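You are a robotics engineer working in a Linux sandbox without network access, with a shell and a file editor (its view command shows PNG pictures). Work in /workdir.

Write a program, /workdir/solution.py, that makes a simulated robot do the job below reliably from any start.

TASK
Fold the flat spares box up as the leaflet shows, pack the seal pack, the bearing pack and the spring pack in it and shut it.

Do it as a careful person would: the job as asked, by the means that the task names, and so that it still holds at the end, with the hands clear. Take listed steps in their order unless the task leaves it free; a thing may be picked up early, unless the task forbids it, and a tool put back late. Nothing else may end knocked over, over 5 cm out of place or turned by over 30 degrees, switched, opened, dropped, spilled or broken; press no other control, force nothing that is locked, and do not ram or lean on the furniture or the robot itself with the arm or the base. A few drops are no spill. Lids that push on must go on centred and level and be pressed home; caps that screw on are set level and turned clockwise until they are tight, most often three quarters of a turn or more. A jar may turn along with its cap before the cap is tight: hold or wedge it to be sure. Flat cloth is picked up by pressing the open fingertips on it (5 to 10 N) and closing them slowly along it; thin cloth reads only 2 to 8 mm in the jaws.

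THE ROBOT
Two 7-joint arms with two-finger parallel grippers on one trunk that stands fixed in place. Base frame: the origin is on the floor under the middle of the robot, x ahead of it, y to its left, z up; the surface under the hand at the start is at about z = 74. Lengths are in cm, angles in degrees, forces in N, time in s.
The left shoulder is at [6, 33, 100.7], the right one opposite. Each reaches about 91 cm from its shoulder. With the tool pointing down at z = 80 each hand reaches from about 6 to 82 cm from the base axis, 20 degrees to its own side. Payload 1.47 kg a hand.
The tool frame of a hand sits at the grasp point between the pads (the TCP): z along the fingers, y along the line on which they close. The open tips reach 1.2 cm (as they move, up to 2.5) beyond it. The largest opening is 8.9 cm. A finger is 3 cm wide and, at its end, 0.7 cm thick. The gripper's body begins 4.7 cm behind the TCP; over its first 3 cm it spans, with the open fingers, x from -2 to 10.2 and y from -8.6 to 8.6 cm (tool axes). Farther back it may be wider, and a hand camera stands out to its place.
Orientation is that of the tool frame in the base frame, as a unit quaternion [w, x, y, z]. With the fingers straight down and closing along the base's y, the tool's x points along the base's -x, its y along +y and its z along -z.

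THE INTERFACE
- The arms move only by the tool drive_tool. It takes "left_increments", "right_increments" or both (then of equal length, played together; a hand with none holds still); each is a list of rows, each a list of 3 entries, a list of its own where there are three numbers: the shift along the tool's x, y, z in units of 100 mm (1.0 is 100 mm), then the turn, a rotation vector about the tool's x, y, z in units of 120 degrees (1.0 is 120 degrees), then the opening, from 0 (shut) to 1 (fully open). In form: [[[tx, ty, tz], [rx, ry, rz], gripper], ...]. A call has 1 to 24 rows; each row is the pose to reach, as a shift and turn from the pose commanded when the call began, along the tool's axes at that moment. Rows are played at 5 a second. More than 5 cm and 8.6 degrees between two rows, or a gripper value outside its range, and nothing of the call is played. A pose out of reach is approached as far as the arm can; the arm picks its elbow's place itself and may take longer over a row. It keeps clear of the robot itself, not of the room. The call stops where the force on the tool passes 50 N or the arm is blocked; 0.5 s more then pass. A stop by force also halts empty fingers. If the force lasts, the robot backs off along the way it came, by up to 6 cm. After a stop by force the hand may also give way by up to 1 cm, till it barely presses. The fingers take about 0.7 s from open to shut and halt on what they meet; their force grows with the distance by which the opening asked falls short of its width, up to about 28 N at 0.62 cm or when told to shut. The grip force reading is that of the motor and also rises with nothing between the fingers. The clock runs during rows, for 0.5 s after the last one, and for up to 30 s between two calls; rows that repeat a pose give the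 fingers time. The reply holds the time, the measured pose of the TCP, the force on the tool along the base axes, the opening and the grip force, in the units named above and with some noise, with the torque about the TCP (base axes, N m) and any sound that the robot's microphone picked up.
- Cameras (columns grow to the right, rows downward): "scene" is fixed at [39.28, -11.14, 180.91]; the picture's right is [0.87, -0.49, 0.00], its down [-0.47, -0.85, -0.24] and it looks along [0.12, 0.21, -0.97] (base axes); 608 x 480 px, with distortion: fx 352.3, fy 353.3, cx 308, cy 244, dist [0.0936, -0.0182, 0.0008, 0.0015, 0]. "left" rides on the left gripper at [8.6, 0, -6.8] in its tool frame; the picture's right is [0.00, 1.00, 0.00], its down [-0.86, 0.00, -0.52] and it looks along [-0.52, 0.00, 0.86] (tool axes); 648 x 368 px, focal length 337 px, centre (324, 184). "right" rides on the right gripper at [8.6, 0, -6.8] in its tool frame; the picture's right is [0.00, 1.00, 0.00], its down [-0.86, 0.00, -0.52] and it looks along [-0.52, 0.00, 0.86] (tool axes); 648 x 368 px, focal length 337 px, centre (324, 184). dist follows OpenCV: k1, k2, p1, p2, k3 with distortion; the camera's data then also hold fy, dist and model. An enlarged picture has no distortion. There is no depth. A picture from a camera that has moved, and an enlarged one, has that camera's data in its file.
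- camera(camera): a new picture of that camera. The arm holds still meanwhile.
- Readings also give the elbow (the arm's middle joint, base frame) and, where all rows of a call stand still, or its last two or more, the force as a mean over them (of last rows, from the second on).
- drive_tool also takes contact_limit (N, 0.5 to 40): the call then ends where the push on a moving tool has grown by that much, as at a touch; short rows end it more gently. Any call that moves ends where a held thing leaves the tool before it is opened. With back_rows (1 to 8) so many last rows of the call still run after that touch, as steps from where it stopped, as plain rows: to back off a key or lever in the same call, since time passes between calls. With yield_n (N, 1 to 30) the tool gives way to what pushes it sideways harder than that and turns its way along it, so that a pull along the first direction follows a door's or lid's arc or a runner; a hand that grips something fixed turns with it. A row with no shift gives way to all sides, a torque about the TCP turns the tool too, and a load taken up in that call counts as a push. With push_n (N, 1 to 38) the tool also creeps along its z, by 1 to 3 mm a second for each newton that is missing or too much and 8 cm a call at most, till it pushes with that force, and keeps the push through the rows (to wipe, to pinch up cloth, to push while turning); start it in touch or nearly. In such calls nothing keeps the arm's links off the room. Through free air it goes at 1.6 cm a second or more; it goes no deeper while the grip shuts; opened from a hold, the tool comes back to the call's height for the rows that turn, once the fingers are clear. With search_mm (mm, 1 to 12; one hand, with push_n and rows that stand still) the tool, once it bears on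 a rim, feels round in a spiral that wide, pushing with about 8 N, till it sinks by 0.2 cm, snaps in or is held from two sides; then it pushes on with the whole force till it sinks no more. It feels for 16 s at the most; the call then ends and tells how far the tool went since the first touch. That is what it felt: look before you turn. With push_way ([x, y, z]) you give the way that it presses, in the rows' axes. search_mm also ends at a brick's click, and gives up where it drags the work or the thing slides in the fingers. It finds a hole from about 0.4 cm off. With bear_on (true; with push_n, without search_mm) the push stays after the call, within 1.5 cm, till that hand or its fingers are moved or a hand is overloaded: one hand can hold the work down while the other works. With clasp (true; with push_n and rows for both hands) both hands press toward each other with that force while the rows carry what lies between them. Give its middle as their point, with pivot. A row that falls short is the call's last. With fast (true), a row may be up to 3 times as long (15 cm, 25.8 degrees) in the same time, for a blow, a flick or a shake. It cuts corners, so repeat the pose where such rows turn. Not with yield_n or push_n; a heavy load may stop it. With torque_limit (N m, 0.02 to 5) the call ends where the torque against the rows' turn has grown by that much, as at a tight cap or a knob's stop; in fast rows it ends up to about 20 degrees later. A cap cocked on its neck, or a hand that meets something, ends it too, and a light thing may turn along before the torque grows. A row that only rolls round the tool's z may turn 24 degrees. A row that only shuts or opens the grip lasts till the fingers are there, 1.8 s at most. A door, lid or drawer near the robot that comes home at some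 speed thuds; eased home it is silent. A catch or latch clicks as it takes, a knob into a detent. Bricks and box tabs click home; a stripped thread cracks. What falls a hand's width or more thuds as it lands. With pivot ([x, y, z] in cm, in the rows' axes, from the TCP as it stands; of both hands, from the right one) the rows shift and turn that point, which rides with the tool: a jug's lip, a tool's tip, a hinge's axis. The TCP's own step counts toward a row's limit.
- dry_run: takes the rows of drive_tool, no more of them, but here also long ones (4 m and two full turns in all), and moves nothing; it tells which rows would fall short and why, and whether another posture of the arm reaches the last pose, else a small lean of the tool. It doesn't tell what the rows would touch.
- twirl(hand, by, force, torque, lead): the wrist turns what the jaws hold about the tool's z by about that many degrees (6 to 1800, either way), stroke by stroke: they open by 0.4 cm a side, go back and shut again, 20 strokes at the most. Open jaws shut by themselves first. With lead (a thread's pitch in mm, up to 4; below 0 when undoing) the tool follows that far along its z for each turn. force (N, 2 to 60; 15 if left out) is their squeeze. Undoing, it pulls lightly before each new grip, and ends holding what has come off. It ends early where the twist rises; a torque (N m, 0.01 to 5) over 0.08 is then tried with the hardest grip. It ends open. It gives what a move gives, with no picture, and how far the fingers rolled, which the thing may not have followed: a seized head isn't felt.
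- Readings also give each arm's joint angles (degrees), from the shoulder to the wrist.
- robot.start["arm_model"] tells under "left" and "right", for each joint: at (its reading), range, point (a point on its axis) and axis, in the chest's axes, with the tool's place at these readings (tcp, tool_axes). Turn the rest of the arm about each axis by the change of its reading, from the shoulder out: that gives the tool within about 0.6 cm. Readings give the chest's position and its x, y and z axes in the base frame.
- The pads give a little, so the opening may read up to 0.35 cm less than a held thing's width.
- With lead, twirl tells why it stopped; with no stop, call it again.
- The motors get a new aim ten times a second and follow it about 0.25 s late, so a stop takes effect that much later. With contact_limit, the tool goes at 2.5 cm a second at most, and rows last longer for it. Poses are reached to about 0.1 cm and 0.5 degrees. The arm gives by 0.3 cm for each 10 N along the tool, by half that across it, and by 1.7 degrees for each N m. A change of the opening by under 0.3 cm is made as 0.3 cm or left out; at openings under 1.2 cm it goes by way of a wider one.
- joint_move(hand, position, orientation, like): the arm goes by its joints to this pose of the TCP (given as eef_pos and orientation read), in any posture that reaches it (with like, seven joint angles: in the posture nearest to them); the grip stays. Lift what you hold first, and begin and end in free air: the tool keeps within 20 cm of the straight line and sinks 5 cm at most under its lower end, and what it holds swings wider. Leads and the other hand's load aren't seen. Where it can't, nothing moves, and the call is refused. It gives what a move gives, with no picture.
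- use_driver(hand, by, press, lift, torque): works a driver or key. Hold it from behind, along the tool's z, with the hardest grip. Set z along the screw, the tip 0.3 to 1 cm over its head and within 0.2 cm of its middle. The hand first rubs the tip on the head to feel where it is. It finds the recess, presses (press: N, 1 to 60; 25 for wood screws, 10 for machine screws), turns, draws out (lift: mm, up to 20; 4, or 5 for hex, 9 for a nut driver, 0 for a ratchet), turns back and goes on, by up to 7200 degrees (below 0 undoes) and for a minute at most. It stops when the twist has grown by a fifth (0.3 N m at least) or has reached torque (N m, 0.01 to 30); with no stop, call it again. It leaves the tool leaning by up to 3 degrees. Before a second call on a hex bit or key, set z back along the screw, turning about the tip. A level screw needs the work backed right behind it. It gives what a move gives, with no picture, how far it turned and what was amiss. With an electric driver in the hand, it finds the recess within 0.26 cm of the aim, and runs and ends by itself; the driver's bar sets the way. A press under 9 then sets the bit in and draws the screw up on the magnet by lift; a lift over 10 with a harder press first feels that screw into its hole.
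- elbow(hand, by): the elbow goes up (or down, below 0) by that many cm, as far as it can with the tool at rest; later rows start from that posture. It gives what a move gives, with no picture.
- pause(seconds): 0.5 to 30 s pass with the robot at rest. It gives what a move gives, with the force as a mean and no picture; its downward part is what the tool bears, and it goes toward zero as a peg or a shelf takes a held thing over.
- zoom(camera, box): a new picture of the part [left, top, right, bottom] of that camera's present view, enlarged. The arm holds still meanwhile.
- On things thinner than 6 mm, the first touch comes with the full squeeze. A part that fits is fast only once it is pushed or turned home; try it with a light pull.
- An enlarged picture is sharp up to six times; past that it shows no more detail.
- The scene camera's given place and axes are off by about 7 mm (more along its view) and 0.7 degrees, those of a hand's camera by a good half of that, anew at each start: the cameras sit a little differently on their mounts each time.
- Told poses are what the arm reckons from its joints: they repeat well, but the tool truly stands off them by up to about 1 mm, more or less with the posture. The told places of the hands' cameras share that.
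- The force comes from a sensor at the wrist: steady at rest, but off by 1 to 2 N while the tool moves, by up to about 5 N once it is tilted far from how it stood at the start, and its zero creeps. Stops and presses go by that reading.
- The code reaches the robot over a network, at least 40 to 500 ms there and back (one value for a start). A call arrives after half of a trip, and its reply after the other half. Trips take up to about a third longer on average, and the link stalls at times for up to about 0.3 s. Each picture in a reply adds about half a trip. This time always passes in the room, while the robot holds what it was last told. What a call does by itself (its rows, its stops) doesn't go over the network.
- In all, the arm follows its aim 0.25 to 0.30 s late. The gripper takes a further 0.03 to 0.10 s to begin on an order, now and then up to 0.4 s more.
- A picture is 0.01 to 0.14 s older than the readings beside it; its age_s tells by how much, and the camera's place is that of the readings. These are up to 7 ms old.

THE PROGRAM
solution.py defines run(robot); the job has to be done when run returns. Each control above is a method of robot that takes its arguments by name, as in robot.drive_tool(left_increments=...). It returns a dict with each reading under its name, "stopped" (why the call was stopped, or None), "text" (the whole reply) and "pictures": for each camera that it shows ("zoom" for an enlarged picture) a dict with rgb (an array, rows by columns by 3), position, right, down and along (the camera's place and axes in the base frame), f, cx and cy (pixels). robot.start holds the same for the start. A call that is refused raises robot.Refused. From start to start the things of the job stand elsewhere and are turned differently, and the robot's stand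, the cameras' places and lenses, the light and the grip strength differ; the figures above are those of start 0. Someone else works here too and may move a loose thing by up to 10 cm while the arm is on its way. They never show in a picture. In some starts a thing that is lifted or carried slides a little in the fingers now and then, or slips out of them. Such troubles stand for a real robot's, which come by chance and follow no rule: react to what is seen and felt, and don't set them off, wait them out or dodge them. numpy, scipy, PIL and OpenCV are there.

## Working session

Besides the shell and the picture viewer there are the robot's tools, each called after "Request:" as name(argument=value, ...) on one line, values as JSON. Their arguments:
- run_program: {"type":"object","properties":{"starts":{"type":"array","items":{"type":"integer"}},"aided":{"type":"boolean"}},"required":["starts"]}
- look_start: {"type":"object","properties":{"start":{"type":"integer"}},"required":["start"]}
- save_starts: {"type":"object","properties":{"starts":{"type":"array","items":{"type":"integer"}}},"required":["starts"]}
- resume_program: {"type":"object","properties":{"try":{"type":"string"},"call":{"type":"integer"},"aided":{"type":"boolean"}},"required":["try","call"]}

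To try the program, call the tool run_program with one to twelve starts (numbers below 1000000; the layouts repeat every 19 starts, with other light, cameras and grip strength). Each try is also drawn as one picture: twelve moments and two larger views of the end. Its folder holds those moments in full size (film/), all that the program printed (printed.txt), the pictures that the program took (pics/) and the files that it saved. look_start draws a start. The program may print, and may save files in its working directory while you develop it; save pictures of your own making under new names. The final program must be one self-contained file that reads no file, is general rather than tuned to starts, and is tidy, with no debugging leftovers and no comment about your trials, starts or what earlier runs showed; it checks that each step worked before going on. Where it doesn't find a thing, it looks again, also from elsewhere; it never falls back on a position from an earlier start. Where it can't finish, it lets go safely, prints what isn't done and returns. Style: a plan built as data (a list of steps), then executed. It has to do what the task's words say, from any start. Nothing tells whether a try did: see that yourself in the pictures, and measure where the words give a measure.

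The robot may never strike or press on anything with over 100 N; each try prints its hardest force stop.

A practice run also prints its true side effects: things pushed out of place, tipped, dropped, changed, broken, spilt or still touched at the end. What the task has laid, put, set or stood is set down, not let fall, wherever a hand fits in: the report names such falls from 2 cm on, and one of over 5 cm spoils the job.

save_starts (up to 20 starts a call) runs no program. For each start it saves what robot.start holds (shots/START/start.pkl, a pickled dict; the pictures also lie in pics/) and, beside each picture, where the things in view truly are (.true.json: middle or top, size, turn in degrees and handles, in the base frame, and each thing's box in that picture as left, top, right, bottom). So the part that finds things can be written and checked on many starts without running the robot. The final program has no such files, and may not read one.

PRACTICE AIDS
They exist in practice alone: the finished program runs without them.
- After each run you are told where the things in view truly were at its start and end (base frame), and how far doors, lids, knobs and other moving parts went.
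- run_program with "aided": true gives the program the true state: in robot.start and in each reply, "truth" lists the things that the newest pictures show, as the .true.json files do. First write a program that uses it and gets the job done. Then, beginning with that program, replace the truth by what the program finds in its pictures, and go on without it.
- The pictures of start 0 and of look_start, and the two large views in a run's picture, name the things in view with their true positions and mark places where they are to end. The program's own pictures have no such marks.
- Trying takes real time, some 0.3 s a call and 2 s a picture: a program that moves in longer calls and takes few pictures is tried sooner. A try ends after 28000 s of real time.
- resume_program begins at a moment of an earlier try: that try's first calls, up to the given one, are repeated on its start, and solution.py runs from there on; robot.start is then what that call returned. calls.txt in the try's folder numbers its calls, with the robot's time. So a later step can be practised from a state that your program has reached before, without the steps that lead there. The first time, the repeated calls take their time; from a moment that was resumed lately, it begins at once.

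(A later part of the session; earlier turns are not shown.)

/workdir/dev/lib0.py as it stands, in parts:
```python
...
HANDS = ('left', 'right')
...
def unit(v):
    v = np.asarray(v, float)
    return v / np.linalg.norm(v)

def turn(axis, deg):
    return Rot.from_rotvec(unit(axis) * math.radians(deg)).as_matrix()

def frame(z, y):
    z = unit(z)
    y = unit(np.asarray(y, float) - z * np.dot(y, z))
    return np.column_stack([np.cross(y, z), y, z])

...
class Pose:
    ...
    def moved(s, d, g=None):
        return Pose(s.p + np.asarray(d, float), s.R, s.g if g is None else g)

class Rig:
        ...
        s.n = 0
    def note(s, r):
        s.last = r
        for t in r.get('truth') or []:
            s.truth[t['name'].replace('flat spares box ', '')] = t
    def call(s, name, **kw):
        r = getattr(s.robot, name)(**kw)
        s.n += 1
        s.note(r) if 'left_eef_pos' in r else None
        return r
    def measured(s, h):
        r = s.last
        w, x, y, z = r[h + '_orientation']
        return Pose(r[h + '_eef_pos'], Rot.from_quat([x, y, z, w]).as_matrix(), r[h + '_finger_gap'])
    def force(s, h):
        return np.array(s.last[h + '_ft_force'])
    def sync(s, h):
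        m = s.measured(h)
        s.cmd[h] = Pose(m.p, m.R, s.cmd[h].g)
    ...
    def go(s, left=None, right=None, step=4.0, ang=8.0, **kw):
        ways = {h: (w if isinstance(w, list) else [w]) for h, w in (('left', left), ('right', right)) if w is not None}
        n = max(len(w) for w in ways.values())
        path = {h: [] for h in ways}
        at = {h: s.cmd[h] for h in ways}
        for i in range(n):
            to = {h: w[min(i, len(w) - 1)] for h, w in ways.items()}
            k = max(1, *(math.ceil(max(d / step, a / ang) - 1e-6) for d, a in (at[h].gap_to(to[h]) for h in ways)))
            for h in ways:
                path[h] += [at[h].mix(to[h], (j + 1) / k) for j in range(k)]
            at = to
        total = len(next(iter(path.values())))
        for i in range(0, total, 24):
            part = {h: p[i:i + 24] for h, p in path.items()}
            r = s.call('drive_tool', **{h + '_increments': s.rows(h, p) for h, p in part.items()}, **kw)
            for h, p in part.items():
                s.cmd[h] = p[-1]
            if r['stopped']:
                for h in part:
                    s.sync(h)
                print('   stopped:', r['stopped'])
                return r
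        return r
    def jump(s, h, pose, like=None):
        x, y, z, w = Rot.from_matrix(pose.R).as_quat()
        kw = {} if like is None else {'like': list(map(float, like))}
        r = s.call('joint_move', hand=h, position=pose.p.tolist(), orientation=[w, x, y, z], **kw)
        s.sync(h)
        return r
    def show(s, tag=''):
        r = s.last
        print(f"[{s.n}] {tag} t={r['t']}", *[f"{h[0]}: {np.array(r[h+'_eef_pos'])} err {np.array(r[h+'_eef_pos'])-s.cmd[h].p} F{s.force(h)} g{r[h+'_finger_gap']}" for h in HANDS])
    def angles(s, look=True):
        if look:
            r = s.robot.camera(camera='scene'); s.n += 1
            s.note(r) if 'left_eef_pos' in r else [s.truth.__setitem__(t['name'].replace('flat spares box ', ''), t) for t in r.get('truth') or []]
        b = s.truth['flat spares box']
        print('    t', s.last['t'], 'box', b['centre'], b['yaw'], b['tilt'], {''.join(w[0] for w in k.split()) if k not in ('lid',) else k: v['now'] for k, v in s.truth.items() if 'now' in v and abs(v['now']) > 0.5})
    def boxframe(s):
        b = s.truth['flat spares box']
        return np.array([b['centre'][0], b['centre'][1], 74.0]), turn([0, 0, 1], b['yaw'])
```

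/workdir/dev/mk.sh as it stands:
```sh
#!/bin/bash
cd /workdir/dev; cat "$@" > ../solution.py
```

View /workdir/runs/003_start11/film.png

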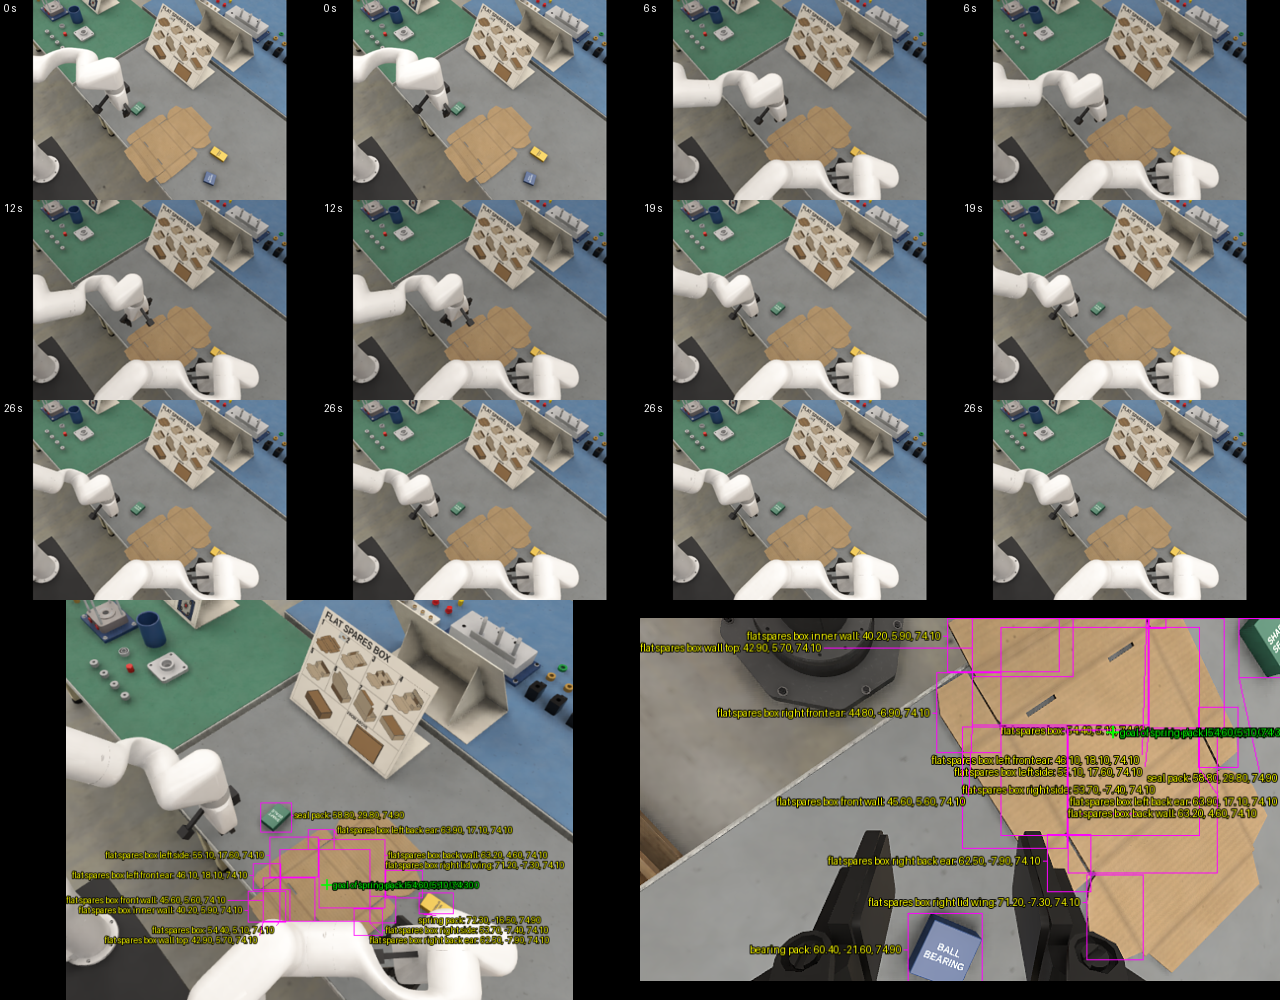

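```bash
cd /workdir/dev; cat > kin.py << 'EOF'

class Arm:
    def __init__(s, model, chest):
        s.at = np.array(model['at'], float)
        s.lim = np.array(model['range'], float)
        s.point = np.array(model['point'], float) + chest
        s.axis = np.array([unit(a) for a in model['axis']])
        s.tcp = np.array(model['tcp'], float) + chest
        u, _, vt = np.linalg.svd(np.array(model['tool_axes'], float).T)
        s.R0 = u @ vt
    def fk(s, q):
        turns = Rot.from_rotvec(s.axis * np.radians(np.asarray(q) - s.at)[:, None]).as_matrix()
        R, t, pts, axes = np.eye(3), np.zeros(3), [], []
        for T, p, a in zip(turns, s.point, s.axis):
            pts.append(R @ p + t); axes.append(R @ a)
            t = t + R @ (p - T @ p); R = R @ T
        return R @ s.tcp + t, R @ s.R0, np.array(pts), np.array(axes)
    def ik(s, pose, q0, rest=None, iters=60):
        q = np.array(q0, float)
        for _ in range(iters):
            p, R, pts, axes = s.fk(q)
            e = np.r_[(pose.p - p) / 30, Rot.from_matrix(pose.R @ R.T).as_rotvec()]
            J = np.vstack([np.cross(axes, p - pts).T / 30, axes.T])
            Ji = J.T @ np.linalg.inv(J @ J.T + 1e-4 * np.eye(6))
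            dq = Ji @ e
            if rest is not None:
                want = np.radians(rest - q) * np.array([0, 0, 1, 0, 0.3, 0, 0])
                dq += 0.3 * (want - Ji @ (J @ want))
            big = np.abs(dq).max()
            q = np.clip(q + np.degrees(dq) * min(1, 0.3 / (big + 1e-9)), s.lim[:, 0] + 2, s.lim[:, 1] - 2)
            if big < 1e-3:
                break
        return q, np.linalg.norm(e[:3]) * 30 + np.degrees(np.linalg.norm(e[3:])) * 0.3
    def posture(s, pose):
        d = pose.p - pose.R[:, 2] * 25 - s.point[0]
        head = math.degrees(math.atan2(d[1], d[0])) * s.axis[0][2]
        best = None
        for q7 in (-120, 0, 120):
            q, err = s.ik(pose, [head, 10, 0, 90, 0, 70, q7], rest=np.zeros(7))
            cost = err * 100 + abs(q[6]) * 0.3 + abs(q[4]) + abs(q[2])
            if best is None or cost < best[0]:
                best = cost, q, err
        return best[1], best[2]
EOF
cat > t1.py << 'EOF'
exec(open('lib0.py').read()); exec(open('kin.py').read())
import pickle
d=pickle.load(open('../shots/11/start.pkl','rb'))
A={h:Arm(d['arm_model'][h],np.array(d['chest position'])) for h in HANDS}
print(A['right'].fk([-114.9, -79.6, 71.7, 106.6, 87.7, 136.0, 175.0])[0], A['left'].fk([118.7, -18.4, -122.4, 144.1, -32.9, 29.8, -155.8])[0])
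print(A['right'].fk([0,0,0,0,0,0,0])[2])
for x in (35,45,55,65,72):
  for y in (-20,0,15):
    print(x,y,*A['right'].posture(Pose([x,y,76.5],frame([0,0,-1],[0,-1,0]),0)))
for tilt in (30,45,60,75):
  for x in (45,55,65):
    z=[0,np.sin(np.radians(tilt)),-np.cos(np.radians(tilt))]
    R=frame(z,[1,0,0]); R=R if R[2,0]>0 else frame(z,[-1,0,0])
    print('tilt',tilt,x,*A['right'].posture(Pose([x,-17,76.5],R,0)))
EOF
python3 t1.py
```

```text
[ 49.84 -18.72  93.63] [45.02 32.94 76.46]
[[  6.   -33.01 100.7 ]
 [  6.   -33.01 100.7 ]
 [  6.   -33.01 130.  ]
 [ 11.25 -33.01 130.  ]
 [  3.5  -33.01 164.25]
 [  3.5  -33.01 164.25]
 [ -4.1  -33.01 173.94]]
35 -20 [ 23.9   -1.76   0.28 160.11   0.02  21.65  24.15] 3.989361230279564e-06
35 0 [ 49.08  15.84  -0.36 135.36   0.2   28.8   48.56] 1.2554211495544963e-05
35 15 [ 59.21  33.26  -0.37 106.53   0.31  40.22  58.66] 2.7043431534121362e-05
45 -20 [ 18.82  11.93  -0.35 141.36   0.15  26.72  18.34] 9.32064067806846e-06
45 0 [ 40.61  25.85  -0.36 119.15   0.27  35.01  40.06] 1.9692410968276615e-05
45 15 [51.18 42.85 -0.32 89.68  0.29 47.48 50.74] 2.8119928255827387e-05
55 -20 [ 15.25  25.28  -0.38 120.1    0.27  34.63  14.68] 2.0617892442825118e-05
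55 0 [34.27 38.04 -0.34 98.18  0.29 43.78 33.78] 2.679532761546201e-05
55 15 [44.6  57.69 -0.3  62.88  0.29 59.43 44.28] 3.4463977482815717e-05
65 -20 [12.72 40.3  -0.34 94.2   0.3  45.51 12.25] 2.8197286710435597e-05
65 0 [29.41 55.01 -0.28 67.77  0.27 57.23 29.1 ] 2.8831592440684302e-05
65 15 [39.12 71.76  0.09 37.2  -0.1  70.79 39.16] 3.5802859433569543
72 -20 [11.34 54.16 -0.28 69.32  0.26 56.53 11.02] 2.8341009732558043e-05
72 0 [26.53 70.39  0.16 39.8  -0.17 68.97 26.62] 1.2805212605056733
72 15 [36.03 88.42  0.17  6.54 -0.18 83.41 36.15] 8.95449092890618
tilt 30 45 [   8.56   14.24    4.96  140.15   59.53   32.88 -129.83] 0.0006839092292442945
tilt 30 55 [   1.8    27.24    8.31  120.41   46.29   37.01 -119.67] 0.0004222376787391507
tilt 30 65 [  -0.63   41.84    9.24   96.09   34.83   44.63 -109.53] 0.0002593069582828066
tilt 45 45 [   0.74   18.59    4.44  138.07   71.35   46.46 -147.09] 0.0006545335588063079
tilt 45 55 [  -4.67   31.12    8.84  118.13   60.81   47.9  -136.39] 0.0004884696074279804
tilt 45 65 [  -6.93   45.57   11.45   94.05   49.38   52.16 -124.18] 0.00035324701501304647
tilt 60 45 [  -8.34   26.16    5.6   134.76   75.12   60.63 -157.71] 0.0005762319469142968
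tilt 60 55 [ -10.78   37.57    9.08  114.62   68.39   60.87 -146.95] 0.00046533510080679747
tilt 60 65 [ -12.51   51.67   13.1    90.16   59.06   62.51 -134.14] 0.00037918771674917603
tilt 75 45 [ -16.48   36.45    7.56  129.61   74.88   73.77 -164.62] 0.0005043156963460418
tilt 75 55 [ -16.99   46.48   10.82  109.54   71.43   73.43 -153.38] 0.0004295298003030083
tilt 75 65 [ -16.75   60.01   14.36   84.33   65.45   74.12 -140.29] 0.0003637817375021538
```

```bash
cd /workdir/dev; cat >> kin.py << 'EOF'

def aim(z, x):
    z = unit(z)
    x = unit(np.asarray(x, float) - z * np.dot(x, z))
    return np.column_stack([x, np.cross(z, x), z])

def lean(deg, toward):
    t = unit([toward[0], toward[1], 0])
    return t * math.sin(math.radians(deg)) + np.array([0, 0, -math.cos(math.radians(deg))])

def setup(robot):
    g = Rig(robot)
    g.arm = {h: Arm(robot.start['arm_model'][h], np.array(robot.start['chest position'])) for h in HANDS} if 'arm_model' in robot.start else None
    return g

def hop(g, h, pose):
    q, err = g.arm[h].posture(pose)
    g.jump(h, pose, like=q)
    print('  hop', h, q, g.last[h + '_joint angles'])
    if abs(g.cmd[h].g - pose.g) > 0.2:
        g.go(**{h: pose})
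EOF
python3 - << 'EOF'
import re
s=open('/workdir/dev/lib0.py').read()
s=s.replace("""            if r['stopped']:
                for h in part:
                    s.sync(h)
                print('   stopped:', r['stopped'])
""","""            short = [l for l in r['text'].splitlines() if 'out of reach' in l or 'short' in l]
            if r['stopped'] or short:
                for h in part:
                    s.sync(h)
                print('   stopped:', r['stopped'], short)
""")
s=s.replace("""    def note(s, r):
        s.last = r
""","""    def note(s, r):
        if 'left_eef_pos' in r:
            s.last = r
""").replace("s.note(r) if 'left_eef_pos' in r else None","s.note(r)")
s=s.replace("""            r = s.robot.camera(camera='scene'); s.n += 1
            s.note(r) if 'left_eef_pos' in r else [s.truth.__setitem__(t['name'].replace('flat spares box ', ''), t) for t in r.get('truth') or []]
""","""            s.call('camera', camera='scene' if look is True else look)
""")
open('/workdir/dev/lib0.py','w').write(s)
EOF
cat > e2.py << 'EOF'
def run(robot):
    g = setup(robot)
    dn = [0,0,-1]
    hop(g,'right',Pose([50,-12,92],aim(lean(58.8,[0,1,0]),[0,-1,-1]),8.9))
    hop(g,'left',Pose([50,8,88],aim(dn,[1,0,0]),0))
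    g.show()
    for R,gp in ((aim(dn,[1,0,0]),0),(aim(dn,[0,1,0]),0),(aim(dn,[0,1,0]),3),(aim(dn,[0,1,0]),8.9)):
        g.go(left=Pose([50,8,88],R,gp))
        g.call('pause', seconds=0.6)
        r=g.call('zoom', camera='right', box=[162,60,486,244])
        g.show()
    g.call('camera', camera='right')
    g.go(right=g.cmd['right'].moved([0,-10,5]))
    g.go(left=Pose([46,28,85],aim(dn,[1,0,0]),0))
    for z,x,gp in ((dn,[1,0,0],0),(dn,[1,0,0],2),(dn,[1,0,0],4),(dn,[1,0,0],6),(dn,[1,0,0],8.9),
                   (lean(20,[0,-1,0]),[1,0,0],0),(lean(40,[0,-1,0]),[1,0,0],0),
                   (lean(20,[1,0,0]),[1,0,0],0),(lean(40,[1,0,0]),[1,0,0],0),(lean(60,[1,0,0]),[1,0,0],0)):
        P=Pose([46,28,78.5],aim(z,x),gp)
        g.go(left=P)
        g.go(left=P.moved([0,0,-4]), contact_limit=2, step=0.25)
        r=g.call('pause',seconds=0.5)
        print(np.array(z),gp,r['left_eef_pos'],r['left_ft_force'],r['left_torque'],r['left_finger_gap'])
        g.go(left=P)
EOF
./mk.sh lib0.py kin.py e2.py
```

```text
(no output)
```

Request:
run_program(starts=[11])

```text
start 11: the program ran to its end; ended at 103 s after 58 calls; force stops 0; side effects: none; picture: runs/004_start11/film.png
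truly, at the start (base frame, cm): flat spares box middle [54.4, 5.1, 74.1], turned -93.0 degrees; seal pack middle [58.8, 29.8, 74.9], turned 98.0 degrees; flat spares box inside top [54.6, 5.1, 74.3], turned -93.0 degrees; bearing pack middle [60.4, -21.6, 74.9], turned 26.0 degrees; spring pack middle [72.3, -16.5, 74.9], turned -169.0 degrees; flat spares box left front ear middle [46.1, 18.1, 74.1], turned to -0.0 degrees (shut 90.0, open 0.0); flat spares box left side middle [55.1, 17.6, 74.1], turned to 0.0 degrees (shut 90.0, open 0.0); flat spares box front wall middle [45.6, 5.6, 74.1], turned to -0.0 degrees (shut 90.0, open 0.0); flat spares box wall top middle [42.9, 5.7, 74.1], turned to -0.0 degrees (shut 90.0, open 0.0); flat spares box inner wall middle [40.2, 5.9, 74.1], turned to -0.0 degrees (shut 90.0, open 0.0); flat spares box left back ear middle [63.9, 17.1, 74.1], turned to 0.0 degrees (shut 90.0, open 0.0); flat spares box back wall middle [63.2, 4.6, 74.1], turned to -0.0 degrees (shut 90.0, open 0.0); flat spares box left lid wing middle [72.4, 15.6, 74.1], turned to 0.0 degrees (shut 90.0, open 0.0); flat spares box right front ear middle [44.8, -6.9, 74.1], turned to -0.0 degrees (shut 90.0, open 0.0); flat spares box right side middle [53.7, -7.4, 74.1], turned to 0.0 degrees (shut 90.0, open 0.0); flat spares box lid middle [71.5, 4.2, 74.1], turned to -0.0 degrees (shut 90.0, open 0.0)
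truly, at the end (base frame, cm): flat spares box middle [54.4, 5.1, 74.1], turned -93.0 degrees; seal pack middle [58.8, 29.8, 74.9], turned 98.0 degrees; flat spares box inside top [54.6, 5.1, 74.3], turned -93.0 degrees; bearing pack middle [60.4, -21.6, 74.9], turned 26.0 degrees; spring pack middle [72.3, -16.5, 74.9], turned -169.0 degrees; flat spares box left front ear middle [46.1, 18.1, 74.1], turned to -0.0 degrees (shut 90.0, open 0.0); flat spares box left side middle [55.1, 17.6, 74.1], turned to 0.0 degrees (shut 90.0, open 0.0); flat spares box left back ear middle [63.9, 17.1, 74.1], turned to 0.0 degrees (shut 90.0, open 0.0); flat spares box front wall middle [45.6, 5.6, 74.1], turned to -0.0 degrees (shut 90.0, open 0.0); flat spares box wall top middle [42.9, 5.7, 74.1], turned to -0.0 degrees (shut 90.0, open 0.0); flat spares box inner wall middle [40.2, 5.9, 74.1], turned to -0.0 degrees (shut 90.0, open 0.0); flat spares box right side middle [53.7, -7.4, 74.1], turned to 0.0 degrees (shut 90.0, open 0.0); flat spares box right front ear middle [44.8, -6.9, 74.1], turned to -0.0 degrees (shut 90.0, open 0.0); flat spares box back wall middle [63.2, 4.6, 74.1], turned to -0.0 degrees (shut 90.0, open 0.0); flat spares box left lid wing middle [72.4, 15.6, 74.1], turned to 0.0 degrees (shut 90.0, open 0.0); flat spares box right back ear middle [62.5, -7.9, 74.1], turned to 0.0 degrees (shut 90.0, open 0.0)
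truly, parts that move: flat spares box left front ear turns from 90 (shut) to 0 (open) degrees: -0 at the start, -0 to -0 on the way, -0 at the end; flat spares box left side turns from 90 (shut) to 0 (open) degrees: 0 at the start, 0 to 0 on the way, 0 at the end; flat spares box front wall turns from 90 (shut) to 0 (open) degrees: -0 at the start, -0 to -0 on the way, -0 at the end; flat spares box wall top turns from 90 (shut) to 0 (open) degrees: -0 at the start, -0 to -0 on the way, -0 at the end; flat spares box inner wall turns from 90 (shut) to 0 (open) degrees: -0 at the start, -0 to -0 on the way, -0 at the end; flat spares box left back ear turns from 90 (shut) to 0 (open) degrees: 0 at the start, 0 to 0 on the way, 0 at the end; flat spares box back wall turns from 90 (shut) to 0 (open) degrees: -0 at the start, -0 to -0 on the way, -0 at the end; flat spares box left lid wing turns from 90 (shut) to 0 (open) degrees: 0 at the start, 0 to 0 on the way, 0 at the end
uch as was asked; the commanded pose now lies on the row's line, as far along as the tool got []
[ 0  0 -1] 0 [46.03, 27.98, 76.45] [-0.1, -0.4, 0.1] [0.06, 0.01, 0.0] 0.0
   stopped: stopped in row 10 (left hand): the force on the tool changed by as much as was asked; the commanded pose now lies on the row's line, as far along as the tool got []
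[ 0  0 -1] 2 [45.97, 28.04, 76.57] [-0.3, -0.5, -0.2] [0.08, -0.03, 0.0] 2.0
   stopped: stopped in row 10 (left hand): the force on the tool changed by as much as was asked; the commanded pose now lies on the row's line, as far along as the tool got []
[ 0  0 -1] 4 [46.02, 27.99, 76.45] [-0.4, -0.3, 0.0] [0.06, -0.04, -0.01] 4.0
   stopped: stopped in row 12 (left hand): the force on the tool changed by as much as was asked; the commanded pose now lies on the row's line, as far along as the tool got []
[ 0  0 -1] 6 [46.04, 28.05, 76.16] [-0.2, -0.1, 0.5] [0.04, -0.02, 0.0] 6.0
   stopped: stopped in row 15 (left hand): the force on the tool changed by as much as was asked; the commanded pose now lies on the row's line, as far along as the tool got []
[ 0  0 -1] 8.9 [46.01, 27.96, 75.28] [0.1, -0.3, 0.1] [0.05, 0.02, 0.0] 8.88
   stopped: stopped in row 10 (left hand): the force on the tool changed by as much as was asked; the commanded pose now lies on the row's line, as far along as the tool got []
[ 0.   -0.34 -0.94] 0 [45.96, 27.98, 76.48] [-0.3, -1.0, -0.6] [0.1, -0.02, 0.02] 0.0
   stopped: stopped in row 11 (left hand): the force on the tool changed by as much as was asked; the commanded pose now lies on the row's line, as far along as the tool got []
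[ 0.   -0.64 -0.77] 0 [45.94, 28.0, 76.23] [-0.2, -1.9, -1.4] [0.06, -0.03, 0.04] 0.0
   stopped: stopped in row 9 (left hand): the force on the tool changed by as much as was asked; the commanded pose now lies on the row's line, as far along as the tool got []
[ 0.34  0.   -0.94] 0 [46.06, 27.97, 76.8] [-0.4, -0.2, -0.3] [0.04, -0.07, 0.02] 0.0
   stopped: stopped in row 9 (left hand): the force on the tool changed by as much as was asked; the commanded pose now lies on the row's line, as far along as the tool got []
[ 0.64  0.   -0.77] 0 [46.05, 28.03, 76.81] [-0.5, -1.2, -0.5] [0.14, -0.11, 0.12] 0.0
   stopped: stopped in row 10 (left hand): the force on the tool changed by as much as was asked; the commanded pose now lies on the row's line, as far along as the tool got []
[ 0.87  0.   -0.5 ] 0 [45.9, 27.97, 76.5] [-1.3, -1.6, -0.7] [0.14, -0.2, 0.22] 0.0
```

```bash
cd /workdir; head -12 runs/004_start11/printed.txt; cat > dev/mont.py << 'EOF'
import sys,glob
from PIL import Image
fs=sys.argv[3:]; cols=int(sys.argv[1]); sc=float(sys.argv[2])
ims=[Image.open(f).convert('RGB') for f in fs]
ims=[i.resize((int(i.width*sc),int(i.height*sc)),Image.LANCZOS) for i in ims]
W=max(i.width for i in ims);H=max(i.height for i in ims)
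o=Image.new('RGB',(cols*W,-(-len(ims)//cols)*H))
for k,i in enumerate(ims): o.paste(i,((k%cols)*W,(k//cols)*H))
o.save('/tmp/m.png'); print(o.size)
EOF
python3 dev/mont.py 2 1 runs/004_start11/pics/*zoom.png; ls runs/004_start11/pics
```

```text
  hop right [  1.62   8.31   2.24 128.85  69.75  65.03  48.44] [-2.6, 8.4, 6.5, 128.9, 69.3, 64.7, 48.3]
  hop left [ 29.84  12.54  -0.27 116.37   0.08  51.08  29.52] [29.4, 12.7, 0.3, 116.2, -0.1, 51.2, 29.9]
[3]  t=9.2 l: [49.9   8.05 88.  ] err [-0.1   0.05  0.  ] F[-0.1 -0.4  0.1] g0.0 r: [ 49.98 -12.01  91.99] err [0. 0. 0.] F[-0.6 -0.2 -0.6] g8.88
[6]  t=11.9 l: [49.91  8.05 88.  ] err [-0.09  0.05  0.  ] F[-0.1 -0.3  0.1] g0.0 r: [ 49.98 -12.01  91.99] err [0. 0. 0.] F[-1.  -0.2 -0.3] g8.88
[9]  t=17.4 l: [49.97  8.   87.99] err [-0.03  0.   -0.01] F[ 0.1 -0.2 -0.2] g0.0 r: [ 49.98 -12.01  91.99] err [0. 0. 0.] F[-0.7 -0.3 -0.5] g8.88
[12]  t=20.9 l: [49.97  8.   87.99] err [-0.03  0.   -0.01] F[ 0.2 -0.2 -0.2] g2.99 r: [ 49.98 -12.01  91.99] err [0. 0. 0.] F[-1.  -0.3 -0.6] g8.88
[15]  t=24.5 l: [49.97  8.01 87.98] err [-0.03  0.01 -0.02] F[ 0.1 -0.2 -0.1] g8.88 r: [ 49.98 -12.01  91.99] err [0. 0. 0.] F[-0.9 -0.3 -0.7] g8.88
   stopped: stopped in row 10 (left hand): the force on the tool changed by as much as was asked; the commanded pose now lies on the row's line, as far along as the tool got []
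[ 0  0 -1] 0 [46.03, 27.98, 76.45] [-0.1, -0.4, 0.1] [0.06, 0.01, 0.0] 0.0
   stopped: stopped in row 10 (left hand): the force on the tool changed by as much as was asked; the commanded pose now lies on the row's line, as far along as the tool got []
[ 0  0 -1] 2 [45.97, 28.04, 76.57] [-0.3, -0.5, -0.2] [0.08, -0.03, 0.0] 2.0
   stopped: stopped in row 10 (left hand): the force on the tool changed by as much as was asked; the commanded pose now lies on the row's line, as far along as the tool got []
(1296, 736)
000_left.json
000_left.png
000_right.json
000_right.png
000_scene.json
000_scene.png
007_zoom.json
007_zoom.png
011_zoom.json
011_zoom.png
014_zoom.json
014_zoom.png
018_zoom.json
018_zoom.png
019_right.json
019_right.png
```

View /tmp/m.png

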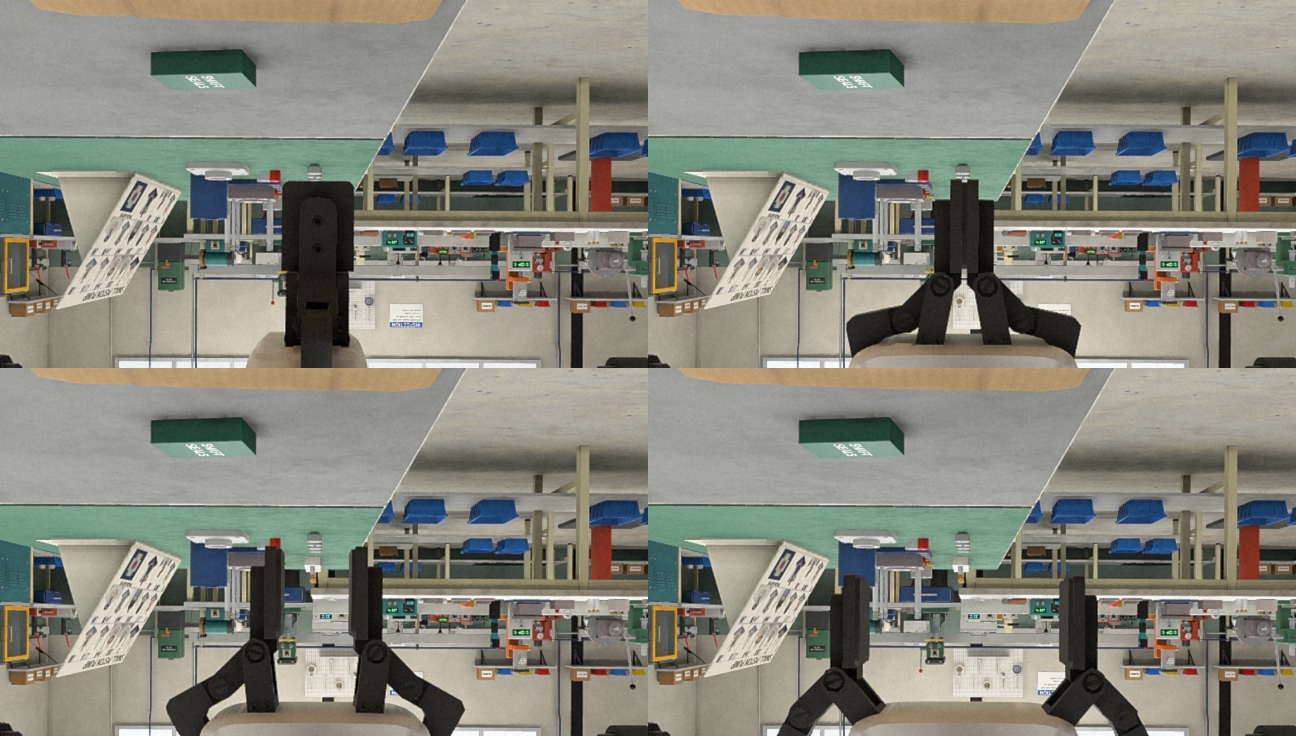

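```bash
cd /workdir/dev; python3 - << 'EOF'
s=open('/workdir/dev/lib0.py').read()
s=s.replace("print('   stopped:', r['stopped'], short)","print('   stopped:', (r['stopped'] or '')[:70], short)")
s=s.replace("""        return np.array([b['centre'][0], b['centre'][1], 74.0]), turn([0, 0, 1], b['yaw'])""",
"""        yaws = [b['yaw']]
        for k, off in (('front wall', 180), ('back wall', 0), ('left side', 90), ('right side', -90)):
            if k in s.truth:
                a = s.truth[k]['axis']
                d = (math.degrees(math.atan2(a[1], a[0])) - off - b['yaw'] + 180) % 360 - 180
                if abs(d) < 1: yaws += [b['yaw'] + d] * 2
        return Box(b['centre'][:2], np.mean(yaws))

class Box:
    def __init__(s, c, yaw):
        s.c, s.yaw = np.array([c[0], c[1], 74.0]), yaw
        s.R = turn([0, 0, 1], yaw)
    def pt(s, p):
        return s.c + s.R @ np.asarray(p, float)
    def tip(s, p, z=(0, 0, -1), x=(0, 1, 0), g=0.0, at=(0, 0, 0)):
        R = s.R @ aim(z, x)
        return Pose(s.pt(p) - R @ (np.array([0, 0, reach(g)]) + at), R, g)

def reach(g):
    return float(np.interp(g, [0, 1, 2, 3, 4, 5, 6, 7, 8, 8.9], [2.46, 2.53, 2.56, 2.53, 2.46, 2.34, 2.16, 1.93, 1.62, 1.28]))
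""")
open('/workdir/dev/lib0.py','w').write(s)
EOF
cat > e3.py << 'EOF'
def run(robot):
    g = setup(robot)
    B = g.boxframe()
    hop(g,'left',B.tip([-16.3,0,12]))
    zr = lean(15,[-1,0,0])
    hop(g,'right',B.tip([4,0,12],z=zr))
    g.go(left=B.tip([-16.3,0,1]), right=B.tip([4,0,1.2],z=zr))
    g.go(right=B.tip([4,0,-0.5],z=zr), contact_limit=3, step=0.3)
    g.show('hold touch')
    g.go(right=g.cmd['right'].moved([0,0,-0.5]))
    g.show('hold')
    g.go(left=B.tip([-16.3,0,0.05]))
    g.go(left=B.tip([-15,0,0.05]), contact_limit=3, step=0.2)
    g.show('edge touch')
    print(B.R.T@(g.measured('left').p-B.c))
    g.angles()
    x0 = (B.R.T@(g.measured('left').p-B.c))[0]
    L = -x0-0.55-10.15
    print('L',L)
    def at(th, pre=0.15):
        t=math.radians(th)
        return B.tip([-10.15-(L-pre)*math.cos(t)-0.55,0,0.05+(L-pre)*math.sin(t)])
    for th in (0,3,6,10,15,20,30,45):
        g.go(left=[at(th),at(th),at(th)],step=0.5)
        g.show(f'th {th}')
        if th in (6,15,45): g.angles()
    g.go(left=g.cmd['left'].moved(B.R@[-3,0,0]))
    g.show('rel'); g.angles()
    # push with finger face at height 3
    for th in (70,90,110,125,140):
        h = 3.0 if th<120 else 2.3
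        t=math.radians(th)
        if th==70: g.go(left=B.tip([-17,0,2]))
        if th<=90:
            P=B.tip([-10.15-4.9*math.cos(t)-0.7,0,3.0 if th>70 else 2.5])
            P=B.tip([-10.15-4.9*math.cos(t)-0.7,0,4.1])
        else:
            P=B.tip([-10.15-4.0*math.cos(t)-0.15*math.sin(t)-0.55,0,0.15+4.0*math.sin(t)-0.15*math.cos(t)])
        g.go(left=[P,P,P],step=1)
        g.show(f'th {th}'); g.angles()
        g.go(left=B.tip([-16,0,4.1]),step=2)
        g.show('rel'); g.angles()
    g.call('pause',seconds=10); g.angles()
    g.call('pause',seconds=30); g.angles()
EOF
./mk.sh lib0.py kin.py e3.py
```

```text
(no output)
```

Request:
run_program(starts=[11], aided=true)

```text
start 11: the program ran to its end; ended at 109 s after 48 calls; force stops 0; side effects: sb box is still touched; picture: runs/005_start11/film.png
truly, at the start (base frame, cm): flat spares box middle [54.4, 5.1, 74.1], turned -93.0 degrees; seal pack middle [58.8, 29.8, 74.9], turned 98.0 degrees; flat spares box inside top [54.6, 5.1, 74.3], turned -93.0 degrees; bearing pack middle [60.4, -21.6, 74.9], turned 26.0 degrees; spring pack middle [72.3, -16.5, 74.9], turned -169.0 degrees; flat spares box left front ear middle [46.1, 18.1, 74.1], turned to -0.0 degrees (shut 90.0, open 0.0); flat spares box left side middle [55.1, 17.6, 74.1], turned to 0.0 degrees (shut 90.0, open 0.0); flat spares box front wall middle [45.6, 5.6, 74.1], turned to -0.0 degrees (shut 90.0, open 0.0); flat spares box wall top middle [42.9, 5.7, 74.1], turned to -0.0 degrees (shut 90.0, open 0.0); flat spares box inner wall middle [40.2, 5.9, 74.1], turned to -0.0 degrees (shut 90.0, open 0.0); flat spares box left back ear middle [63.9, 17.1, 74.1], turned to 0.0 degrees (shut 90.0, open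 0.0); flat spares box back wall middle [63.2, 4.6, 74.1], turned to -0.0 degrees (shut 90.0, open 0.0); flat spares box left lid wing middle [72.4, 15.6, 74.1], turned to 0.0 degrees (shut 90.0, open 0.0); flat spares box right front ear middle [44.8, -6.9, 74.1], turned to -0.0 degrees (shut 90.0, open 0.0); flat spares box right side middle [53.7, -7.4, 74.1], turned to 0.0 degrees (shut 90.0, open 0.0); flat spares box lid middle [71.5, 4.2, 74.1], turned to -0.0 degrees (shut 90.0, open 0.0)
truly, at the end (base frame, cm): flat spares box middle [54.5, 5.2, 74.1], turned -93.0 degrees; seal pack middle [58.8, 29.8, 74.9], turned 98.0 degrees; flat spares box inside top [54.7, 5.1, 74.3], turned -93.0 degrees; bearing pack middle [60.4, -21.6, 74.9], turned 26.0 degrees; spring pack middle [72.3, -16.5, 74.9], turned -169.0 degrees; flat spares box left side middle [55.2, 17.7, 74.1], turned to -0.0 degrees (shut 90.0, open 0.0); flat spares box right side middle [53.8, -7.4, 74.1], turned to 0.0 degrees (shut 90.0, open 0.0); flat spares box front wall middle [45.7, 5.6, 74.1], turned to 0.0 degrees (shut 90.0, open 0.0); flat spares box back wall middle [63.3, 4.7, 74.1], turned to -0.0 degrees (shut 90.0, open 0.0); flat spares box left front ear middle [46.2, 18.2, 74.2], turned to 0.0 degrees (shut 90.0, open 0.0); flat spares box left back ear middle [64.0, 17.2, 74.2], turned to 0.0 degrees (shut 90.0, open 0.0); flat spares box right back ear middle [62.6, -7.9, 74.1], turned to 0.0 degrees (shut 90.0, open 0.0); flat spares box right front ear middle [44.9, -6.9, 74.1], turned to -0.0 degrees (shut 90.0, open 0.0); flat spares box wall top middle [43.0, 5.8, 74.1], turned to -0.0 degrees (shut 90.0, open 0.0); flat spares box inner wall middle [40.3, 5.9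, 74.1], turned to -0.0 degrees (shut 90.0, open 0.0); flat spares box lid middle [71.6, 4.2, 74.1], turned to 0.0 degrees (shut 90.0, open 0.0)
truly, parts that move: flat spares box left front ear turns from 90 (shut) to 0 (open) degrees: -0 at the start, -0 to -0 on the way, 0 at the end; flat spares box left side turns from 90 (shut) to 0 (open) degrees: 0 at the start, 0 to 0 on the way, -0 at the end; flat spares box front wall turns from 90 (shut) to 0 (open) degrees: -0 at the start, -0 to -0 on the way, 0 at the end; flat spares box wall top turns from 90 (shut) to 0 (open) degrees: -0 at the start, -0 to -0 on the way, -0 at the end; flat spares box inner wall turns from 90 (shut) to 0 (open) degrees: -0 at the start, -0 to -0 on the way, -0 at the end; flat spares box left back ear turns from 90 (shut) to 0 (open) degrees: 0 at the start, 0 to 0 on the way, 0 at the end; flat spares box back wall turns from 90 (shut) to 0 (open) degrees: -0 at the start, -0 to -0 on the way, -0 at the end; flat spares box left lid wing turns from 90 (shut) to 0 (open) degrees: 0 at the start, 0 to 0 on the way, 0 at the end
01 0.5 ] F[-0.5 -0.3  1.7] g0.0
[20] th 45 t=34.1 l: [55.1  19.21 79.48] err [-0.12  0.28 -0.18] F[-0.2 -0.3  0. ] g0.0 r: [54.24  0.52 76.76] err [0.07 0.01 0.5 ] F[-0.4 -0.4  1.7] g0.0
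    t 34.1 box [54.5, 5.2, 74.1] -93.0 0 {}
[22] rel t=35.9 l: [55.31 22.12 79.5 ] err [-0.09  0.2  -0.16] F[ 0.  -0.8 -0.4] g0.0 r: [54.24  0.51 76.76] err [0.07 0.   0.5 ] F[-1.2 -0.7  2.1] g0.0
    t 35.9 box [54.5, 5.2, 74.1] -93.0 0 {}
[25] th 70 t=40.0 l: [55.11 17.89 80.35] err [-0.03  0.29 -0.21] F[ 0.  -0.3 -0.2] g0.0 r: [54.24  0.51 76.76] err [0.07 0.   0.5 ] F[-0.8 -0.3  1.7] g0.0
    t 40.0 box [54.5, 5.2, 74.1] -93.0 0 {}
[27] rel t=42.0 l: [55.28 21.36 80.36] err [-0.06  0.29 -0.2 ] F[ 0.1 -0.4 -0.1] g0.0 r: [54.24  0.51 76.76] err [0.07 0.   0.5 ] F[-0.5 -0.6  1.8] g0.0
    t 42.0 box [54.5, 5.2, 74.1] -93.0 0 {}
[29] th 90 t=45.2 l: [54.95 16.23 80.37] err [-0.09  0.3  -0.19] F[-0.1 -0.2 -0.1] g0.0 r: [54.24  0.51 76.76] err [0.07 0.   0.5 ] F[-0.8 -0.2  1.5] g0.0
    t 45.2 box [54.5, 5.2, 74.1] -93.0 0 {}
[31] rel t=47.3 l: [55.22 21.35 80.4 ] err [-0.12  0.28 -0.16] F[-0.1 -0.7  0. ] g0.0 r: [54.24  0.51 76.76] err [0.07 0.   0.5 ] F[-0.9 -0.6  2.1] g0.0
    t 47.3 box [54.5, 5.2, 74.1] -93.0 0 {}
[33] th 110 t=50.7 l: [54.89 14.8  80.2 ] err [-0.07  0.24 -0.22] F[-0.2 -0.2 -0.3] g0.0 r: [54.24  0.51 76.76] err [0.07 0.   0.5 ] F[-0.6 -0.3  1.7] g0.0
    t 50.7 box [54.5, 5.2, 74.1] -93.0 0 {}
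[35] rel t=53.1 l: [55.24 21.38 80.36] err [-0.1   0.31 -0.2 ] F[-0.1 -0.3  0. ] g0.0 r: [54.24  0.51 76.76] err [0.07 0.   0.5 ] F[-1.3 -0.8  1.9] g0.0
    t 53.1 box [54.5, 5.2, 74.1] -93.0 0 {}
[37] th 125 t=56.6 l: [54.86 13.92 79.78] err [-0.04  0.31 -0.19] F[ 0.1 -0.1  0. ] g0.0 r: [54.24  0.51 76.76] err [0.07 0.   0.5 ] F[-1.  -0.6  1.7] g0.0
    t 56.6 box [54.5, 5.2, 74.1] -93.0 0 {}
[39] rel t=59.2 l: [55.27 21.4  80.38] err [-0.07  0.33 -0.18] F[ 0.1 -0.3 -0.2] g0.0 r: [54.24  0.51 76.76] err [0.07 0.   0.5 ] F[-0.4 -0.5  1.6] g0.0
    t 59.2 box [54.5, 5.2, 74.1] -93.0 0 {}
[41] th 140 t=62.9 l: [54.79 13.05 79.05] err [-0.07  0.23 -0.25] F[-0.3  0.   0. ] g0.0 r: [54.24  0.51 76.76] err [0.07 0.   0.5 ] F[-0.8  0.   1.6] g0.0
    t 62.9 box [54.5, 5.2, 74.1] -93.0 0 {}
[43] rel t=65.5 l: [55.27 21.33 80.34] err [-0.07  0.26 -0.22] F[ 0.4 -0.6 -0.1] g0.0 r: [54.24  0.51 76.76] err [0.07 0.   0.5 ] F[-1.1 -0.9  1.9] g0.0
    t 65.5 box [54.5, 5.2, 74.1] -93.0 0 {}
    t 77.0 box [54.5, 5.2, 74.1] -93.0 0 {}
    t 108.5 box [54.5, 5.2, 74.1] -93.0 0 {}
```

```bash
cd /workdir; cat $(ls -d runs/* | tail -1)/printed.txt
```

```text
  hop left [ 13.49  12.35  -0.27 115.8    0.08  51.85   9.79] [14.1, 12.4, -1.0, 115.7, 0.3, 51.9, 9.7]
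  hop right [ 29.34  21.39   2.14 106.05  16.35  45.12  23.82] [29.0, 21.6, 2.5, 105.8, 15.9, 45.3, 24.2]
   stopped: stopped in row 5 (right hand): the force on the tool changed by as muc []
[6] hold touch t=14.6 l: [55.25 21.31 77.51] err [-0.11 -0.06  0.05] F[ 0.  -0.4  0. ] g0.0 r: [54.17  0.51 76.76] err [0. 0. 0.] F[-0.1  0.   0.4] g0.0
[7] hold t=15.7 l: [55.24 21.31 77.52] err [-0.12 -0.06  0.06] F[ 0.  -0.4  0.1] g0.0 r: [54.2   0.51 76.67] err [0.03 0.   0.41] F[-2.8 -2.   7.6] g0.0
   stopped: stopped in row 6 (left hand): the force on the tool changed by as much []
[9] edge touch t=19.0 l: [55.27 20.38 76.74] err [0. 0. 0.] F[ 0.  -1.7  2.8] g0.0 r: [54.24  0.52 76.76] err [0.07 0.01 0.5 ] F[-0.6 -0.2  1.6] g0.0
[-15.3   -0.03   2.74]
    t 19.0 box [54.5, 5.2, 74.1] -93.0 0 {}
L 4.6047102047207815
[11] th 0 t=21.2 l: [55.28 20.38 76.69] err [-0.01  0.15  0.18] F[-3.3  0.1  7. ] g0.0 r: [54.24  0.52 76.76] err [0.07 0.01 0.5 ] F[-0.1  0.   1.4] g0.0
[12] th 3 t=22.8 l: [55.28 20.38 76.72] err [-0.01  0.16 -0.02] F[-2.  -0.2  4.1] g0.0 r: [54.24  0.52 76.76] err [0.07 0.01 0.5 ] F[-0.2 -0.3  1.3] g0.0
[13] th 6 t=24.5 l: [55.23 20.49 76.76] err [-0.06  0.29 -0.22] F[-0.2 -0.4 -0.1] g0.0 r: [54.24  0.52 76.76] err [0.07 0.01 0.5 ] F[-0.5 -0.2  1.6] g0.0
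    t 24.5 box [54.5, 5.2, 74.1] -93.0 0 {}
[15] th 10 t=26.7 l: [55.24 20.49 77.07] err [-0.05  0.33 -0.21] F[-0.1 -0.1 -0.4] g0.0 r: [54.24  0.52 76.76] err [0.07 0.01 0.5 ] F[-0.7 -0.4  1.7] g0.0
[16] th 15 t=28.2 l: [55.26 20.35 77.47] err [-0.03  0.27 -0.19] F[-0.1 -0.3 -0.3] g0.0 r: [54.24  0.52 76.76] err [0.07 0.01 0.5 ] F[-0.8 -0.3  1.4] g0.0
    t 28.2 box [54.5, 5.2, 74.1] -93.0 0 {}
[18] th 20 t=30.4 l: [55.19 20.27 77.8 ] err [-0.09  0.31 -0.23] F[ 0.3 -0.6 -0.2] g0.0 r: [54.24  0.52 76.76] err [0.07 0.01 0.5 ] F[-0.9 -0.3  1.7] g0.0
[19] th 30 t=32.1 l: [55.22 19.95 78.52] err [-0.04  0.32 -0.22] F[-0.2  0.2  0.2] g0.0 r: [54.24  0.52 76.76] err [0.07 0.01 0.5 ] F[-0.5 -0.3  1.7] g0.0
[20] th 45 t=34.1 l: [55.1  19.21 79.48] err [-0.12  0.28 -0.18] F[-0.2 -0.3  0. ] g0.0 r: [54.24  0.52 76.76] err [0.07 0.01 0.5 ] F[-0.4 -0.4  1.7] g0.0
    t 34.1 box [54.5, 5.2, 74.1] -93.0 0 {}
[22] rel t=35.9 l: [55.31 22.12 79.5 ] err [-0.09  0.2  -0.16] F[ 0.  -0.8 -0.4] g0.0 r: [54.24  0.51 76.76] err [0.07 0.   0.5 ] F[-1.2 -0.7  2.1] g0.0
    t 35.9 box [54.5, 5.2, 74.1] -93.0 0 {}
[25] th 70 t=40.0 l: [55.11 17.89 80.35] err [-0.03  0.29 -0.21] F[ 0.  -0.3 -0.2] g0.0 r: [54.24  0.51 76.76] err [0.07 0.   0.5 ] F[-0.8 -0.3  1.7] g0.0
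    t 40.0 box [54.5, 5.2, 74.1] -93.0 0 {}
[27] rel t=42.0 l: [55.28 21.36 80.36] err [-0.06  0.29 -0.2 ] F[ 0.1 -0.4 -0.1] g0.0 r: [54.24  0.51 76.76] err [0.07 0.   0.5 ] F[-0.5 -0.6  1.8] g0.0
    t 42.0 box [54.5, 5.2, 74.1] -93.0 0 {}
[29] th 90 t=45.2 l: [54.95 16.23 80.37] err [-0.09  0.3  -0.19] F[-0.1 -0.2 -0.1] g0.0 r: [54.24  0.51 76.76] err [0.07 0.   0.5 ] F[-0.8 -0.2  1.5] g0.0
    t 45.2 box [54.5, 5.2, 74.1] -93.0 0 {}
[31] rel t=47.3 l: [55.22 21.35 80.4 ] err [-0.12  0.28 -0.16] F[-0.1 -0.7  0. ] g0.0 r: [54.24  0.51 76.76] err [0.07 0.   0.5 ] F[-0.9 -0.6  2.1] g0.0
    t 47.3 box [54.5, 5.2, 74.1] -93.0 0 {}
[33] th 110 t=50.7 l: [54.89 14.8  80.2 ] err [-0.07  0.24 -0.22] F[-0.2 -0.2 -0.3] g0.0 r: [54.24  0.51 76.76] err [0.07 0.   0.5 ] F[-0.6 -0.3  1.7] g0.0
    t 50.7 box [54.5, 5.2, 74.1] -93.0 0 {}
[35] rel t=53.1 l: [55.24 21.38 80.36] err [-0.1   0.31 -0.2 ] F[-0.1 -0.3  0. ] g0.0 r: [54.24  0.51 76.76] err [0.07 0.   0.5 ] F[-1.3 -0.8  1.9] g0.0
    t 53.1 box [54.5, 5.2, 74.1] -93.0 0 {}
[37] th 125 t=56.6 l: [54.86 13.92 79.78] err [-0.04  0.31 -0.19] F[ 0.1 -0.1  0. ] g0.0 r: [54.24  0.51 76.76] err [0.07 0.   0.5 ] F[-1.  -0.6  1.7] g0.0
    t 56.6 box [54.5, 5.2, 74.1] -93.0 0 {}
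[39] rel t=59.2 l: [55.27 21.4  80.38] err [-0.07  0.33 -0.18] F[ 0.1 -0.3 -0.2] g0.0 r: [54.24  0.51 76.76] err [0.07 0.   0.5 ] F[-0.4 -0.5  1.6] g0.0
    t 59.2 box [54.5, 5.2, 74.1] -93.0 0 {}
[41] th 140 t=62.9 l: [54.79 13.05 79.05] err [-0.07  0.23 -0.25] F[-0.3  0.   0. ] g0.0 r: [54.24  0.51 76.76] err [0.07 0.   0.5 ] F[-0.8  0.   1.6] g0.0
    t 62.9 box [54.5, 5.2, 74.1] -93.0 0 {}
[43] rel t=65.5 l: [55.27 21.33 80.34] err [-0.07  0.26 -0.22] F[ 0.4 -0.6 -0.1] g0.0 r: [54.24  0.51 76.76] err [0.07 0.   0.5 ] F[-1.1 -0.9  1.9] g0.0
    t 65.5 box [54.5, 5.2, 74.1] -93.0 0 {}
    t 77.0 box [54.5, 5.2, 74.1] -93.0 0 {}
    t 108.5 box [54.5, 5.2, 74.1] -93.0 0 {}
```

```bash
cd /workdir/dev; cat >> kin.py << 'EOF'

import builtins
_log = open('log.txt', 'w')
def print(*a, **k):
    builtins.print(*a, **k, file=_log, flush=True)

def bear(g, h, n=12, rows=5):
    r = g.go(**{h: [g.cmd[h]] * rows}, push_n=n, bear_on=True)
    return r
EOF
cat > e4.py << 'EOF'
def run(robot):
    g = setup(robot)
    B = g.boxframe()
    hop(g,'left',B.tip([-16.3,0,12]))
    zr = lean(15,[-1,0,0])
    hop(g,'right',B.tip([4,0,12],z=zr))
    g.go(left=B.tip([-16.3,0,1]), right=B.tip([4,0,0.6],z=zr))
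    r=bear(g,'right',15)
    print(r['text'])
    def rep(tag):
        m=g.measured('left'); tip=B.R.T@(m.p+m.R[:,2]*reach(0)-B.c)
        print(tag, tip, 'F', B.R.T@g.force('left'), 'Fr', B.R.T@g.force('right'), g.last['right_eef_pos'])
    for zt,h in ((0,0.0),(-10,0.08)):
        z=lean(zt,[1,0,0])
        g.go(left=B.tip([-16.3,0,1],z=z))
        for x in np.arange(-15.9,-15.1,0.08):
            P=B.tip([x,0,h],z=z)
            g.go(left=[P,P]); rep(f'{x:.2f}')
        for dz in (0.1,0.2,0.4,0.7,1.0):
            P=B.tip([x+dz*dz/10,0,h+dz],z=z)
            g.go(left=[P,P]); rep(f'up {dz:.2f}')
        g.angles()
        g.go(left=B.tip([-16.5,0,1.2],z=z))
EOF
./mk.sh lib0.py kin.py e4.py; cat > /workdir/dev/lg << 'EOF'
#!/bin/bash
cd /workdir; d=$(ls -d runs/* | tail -1); echo $d; cat $(find $d -name log.txt)
EOF
chmod +x lg
```

```text
(no output)
```

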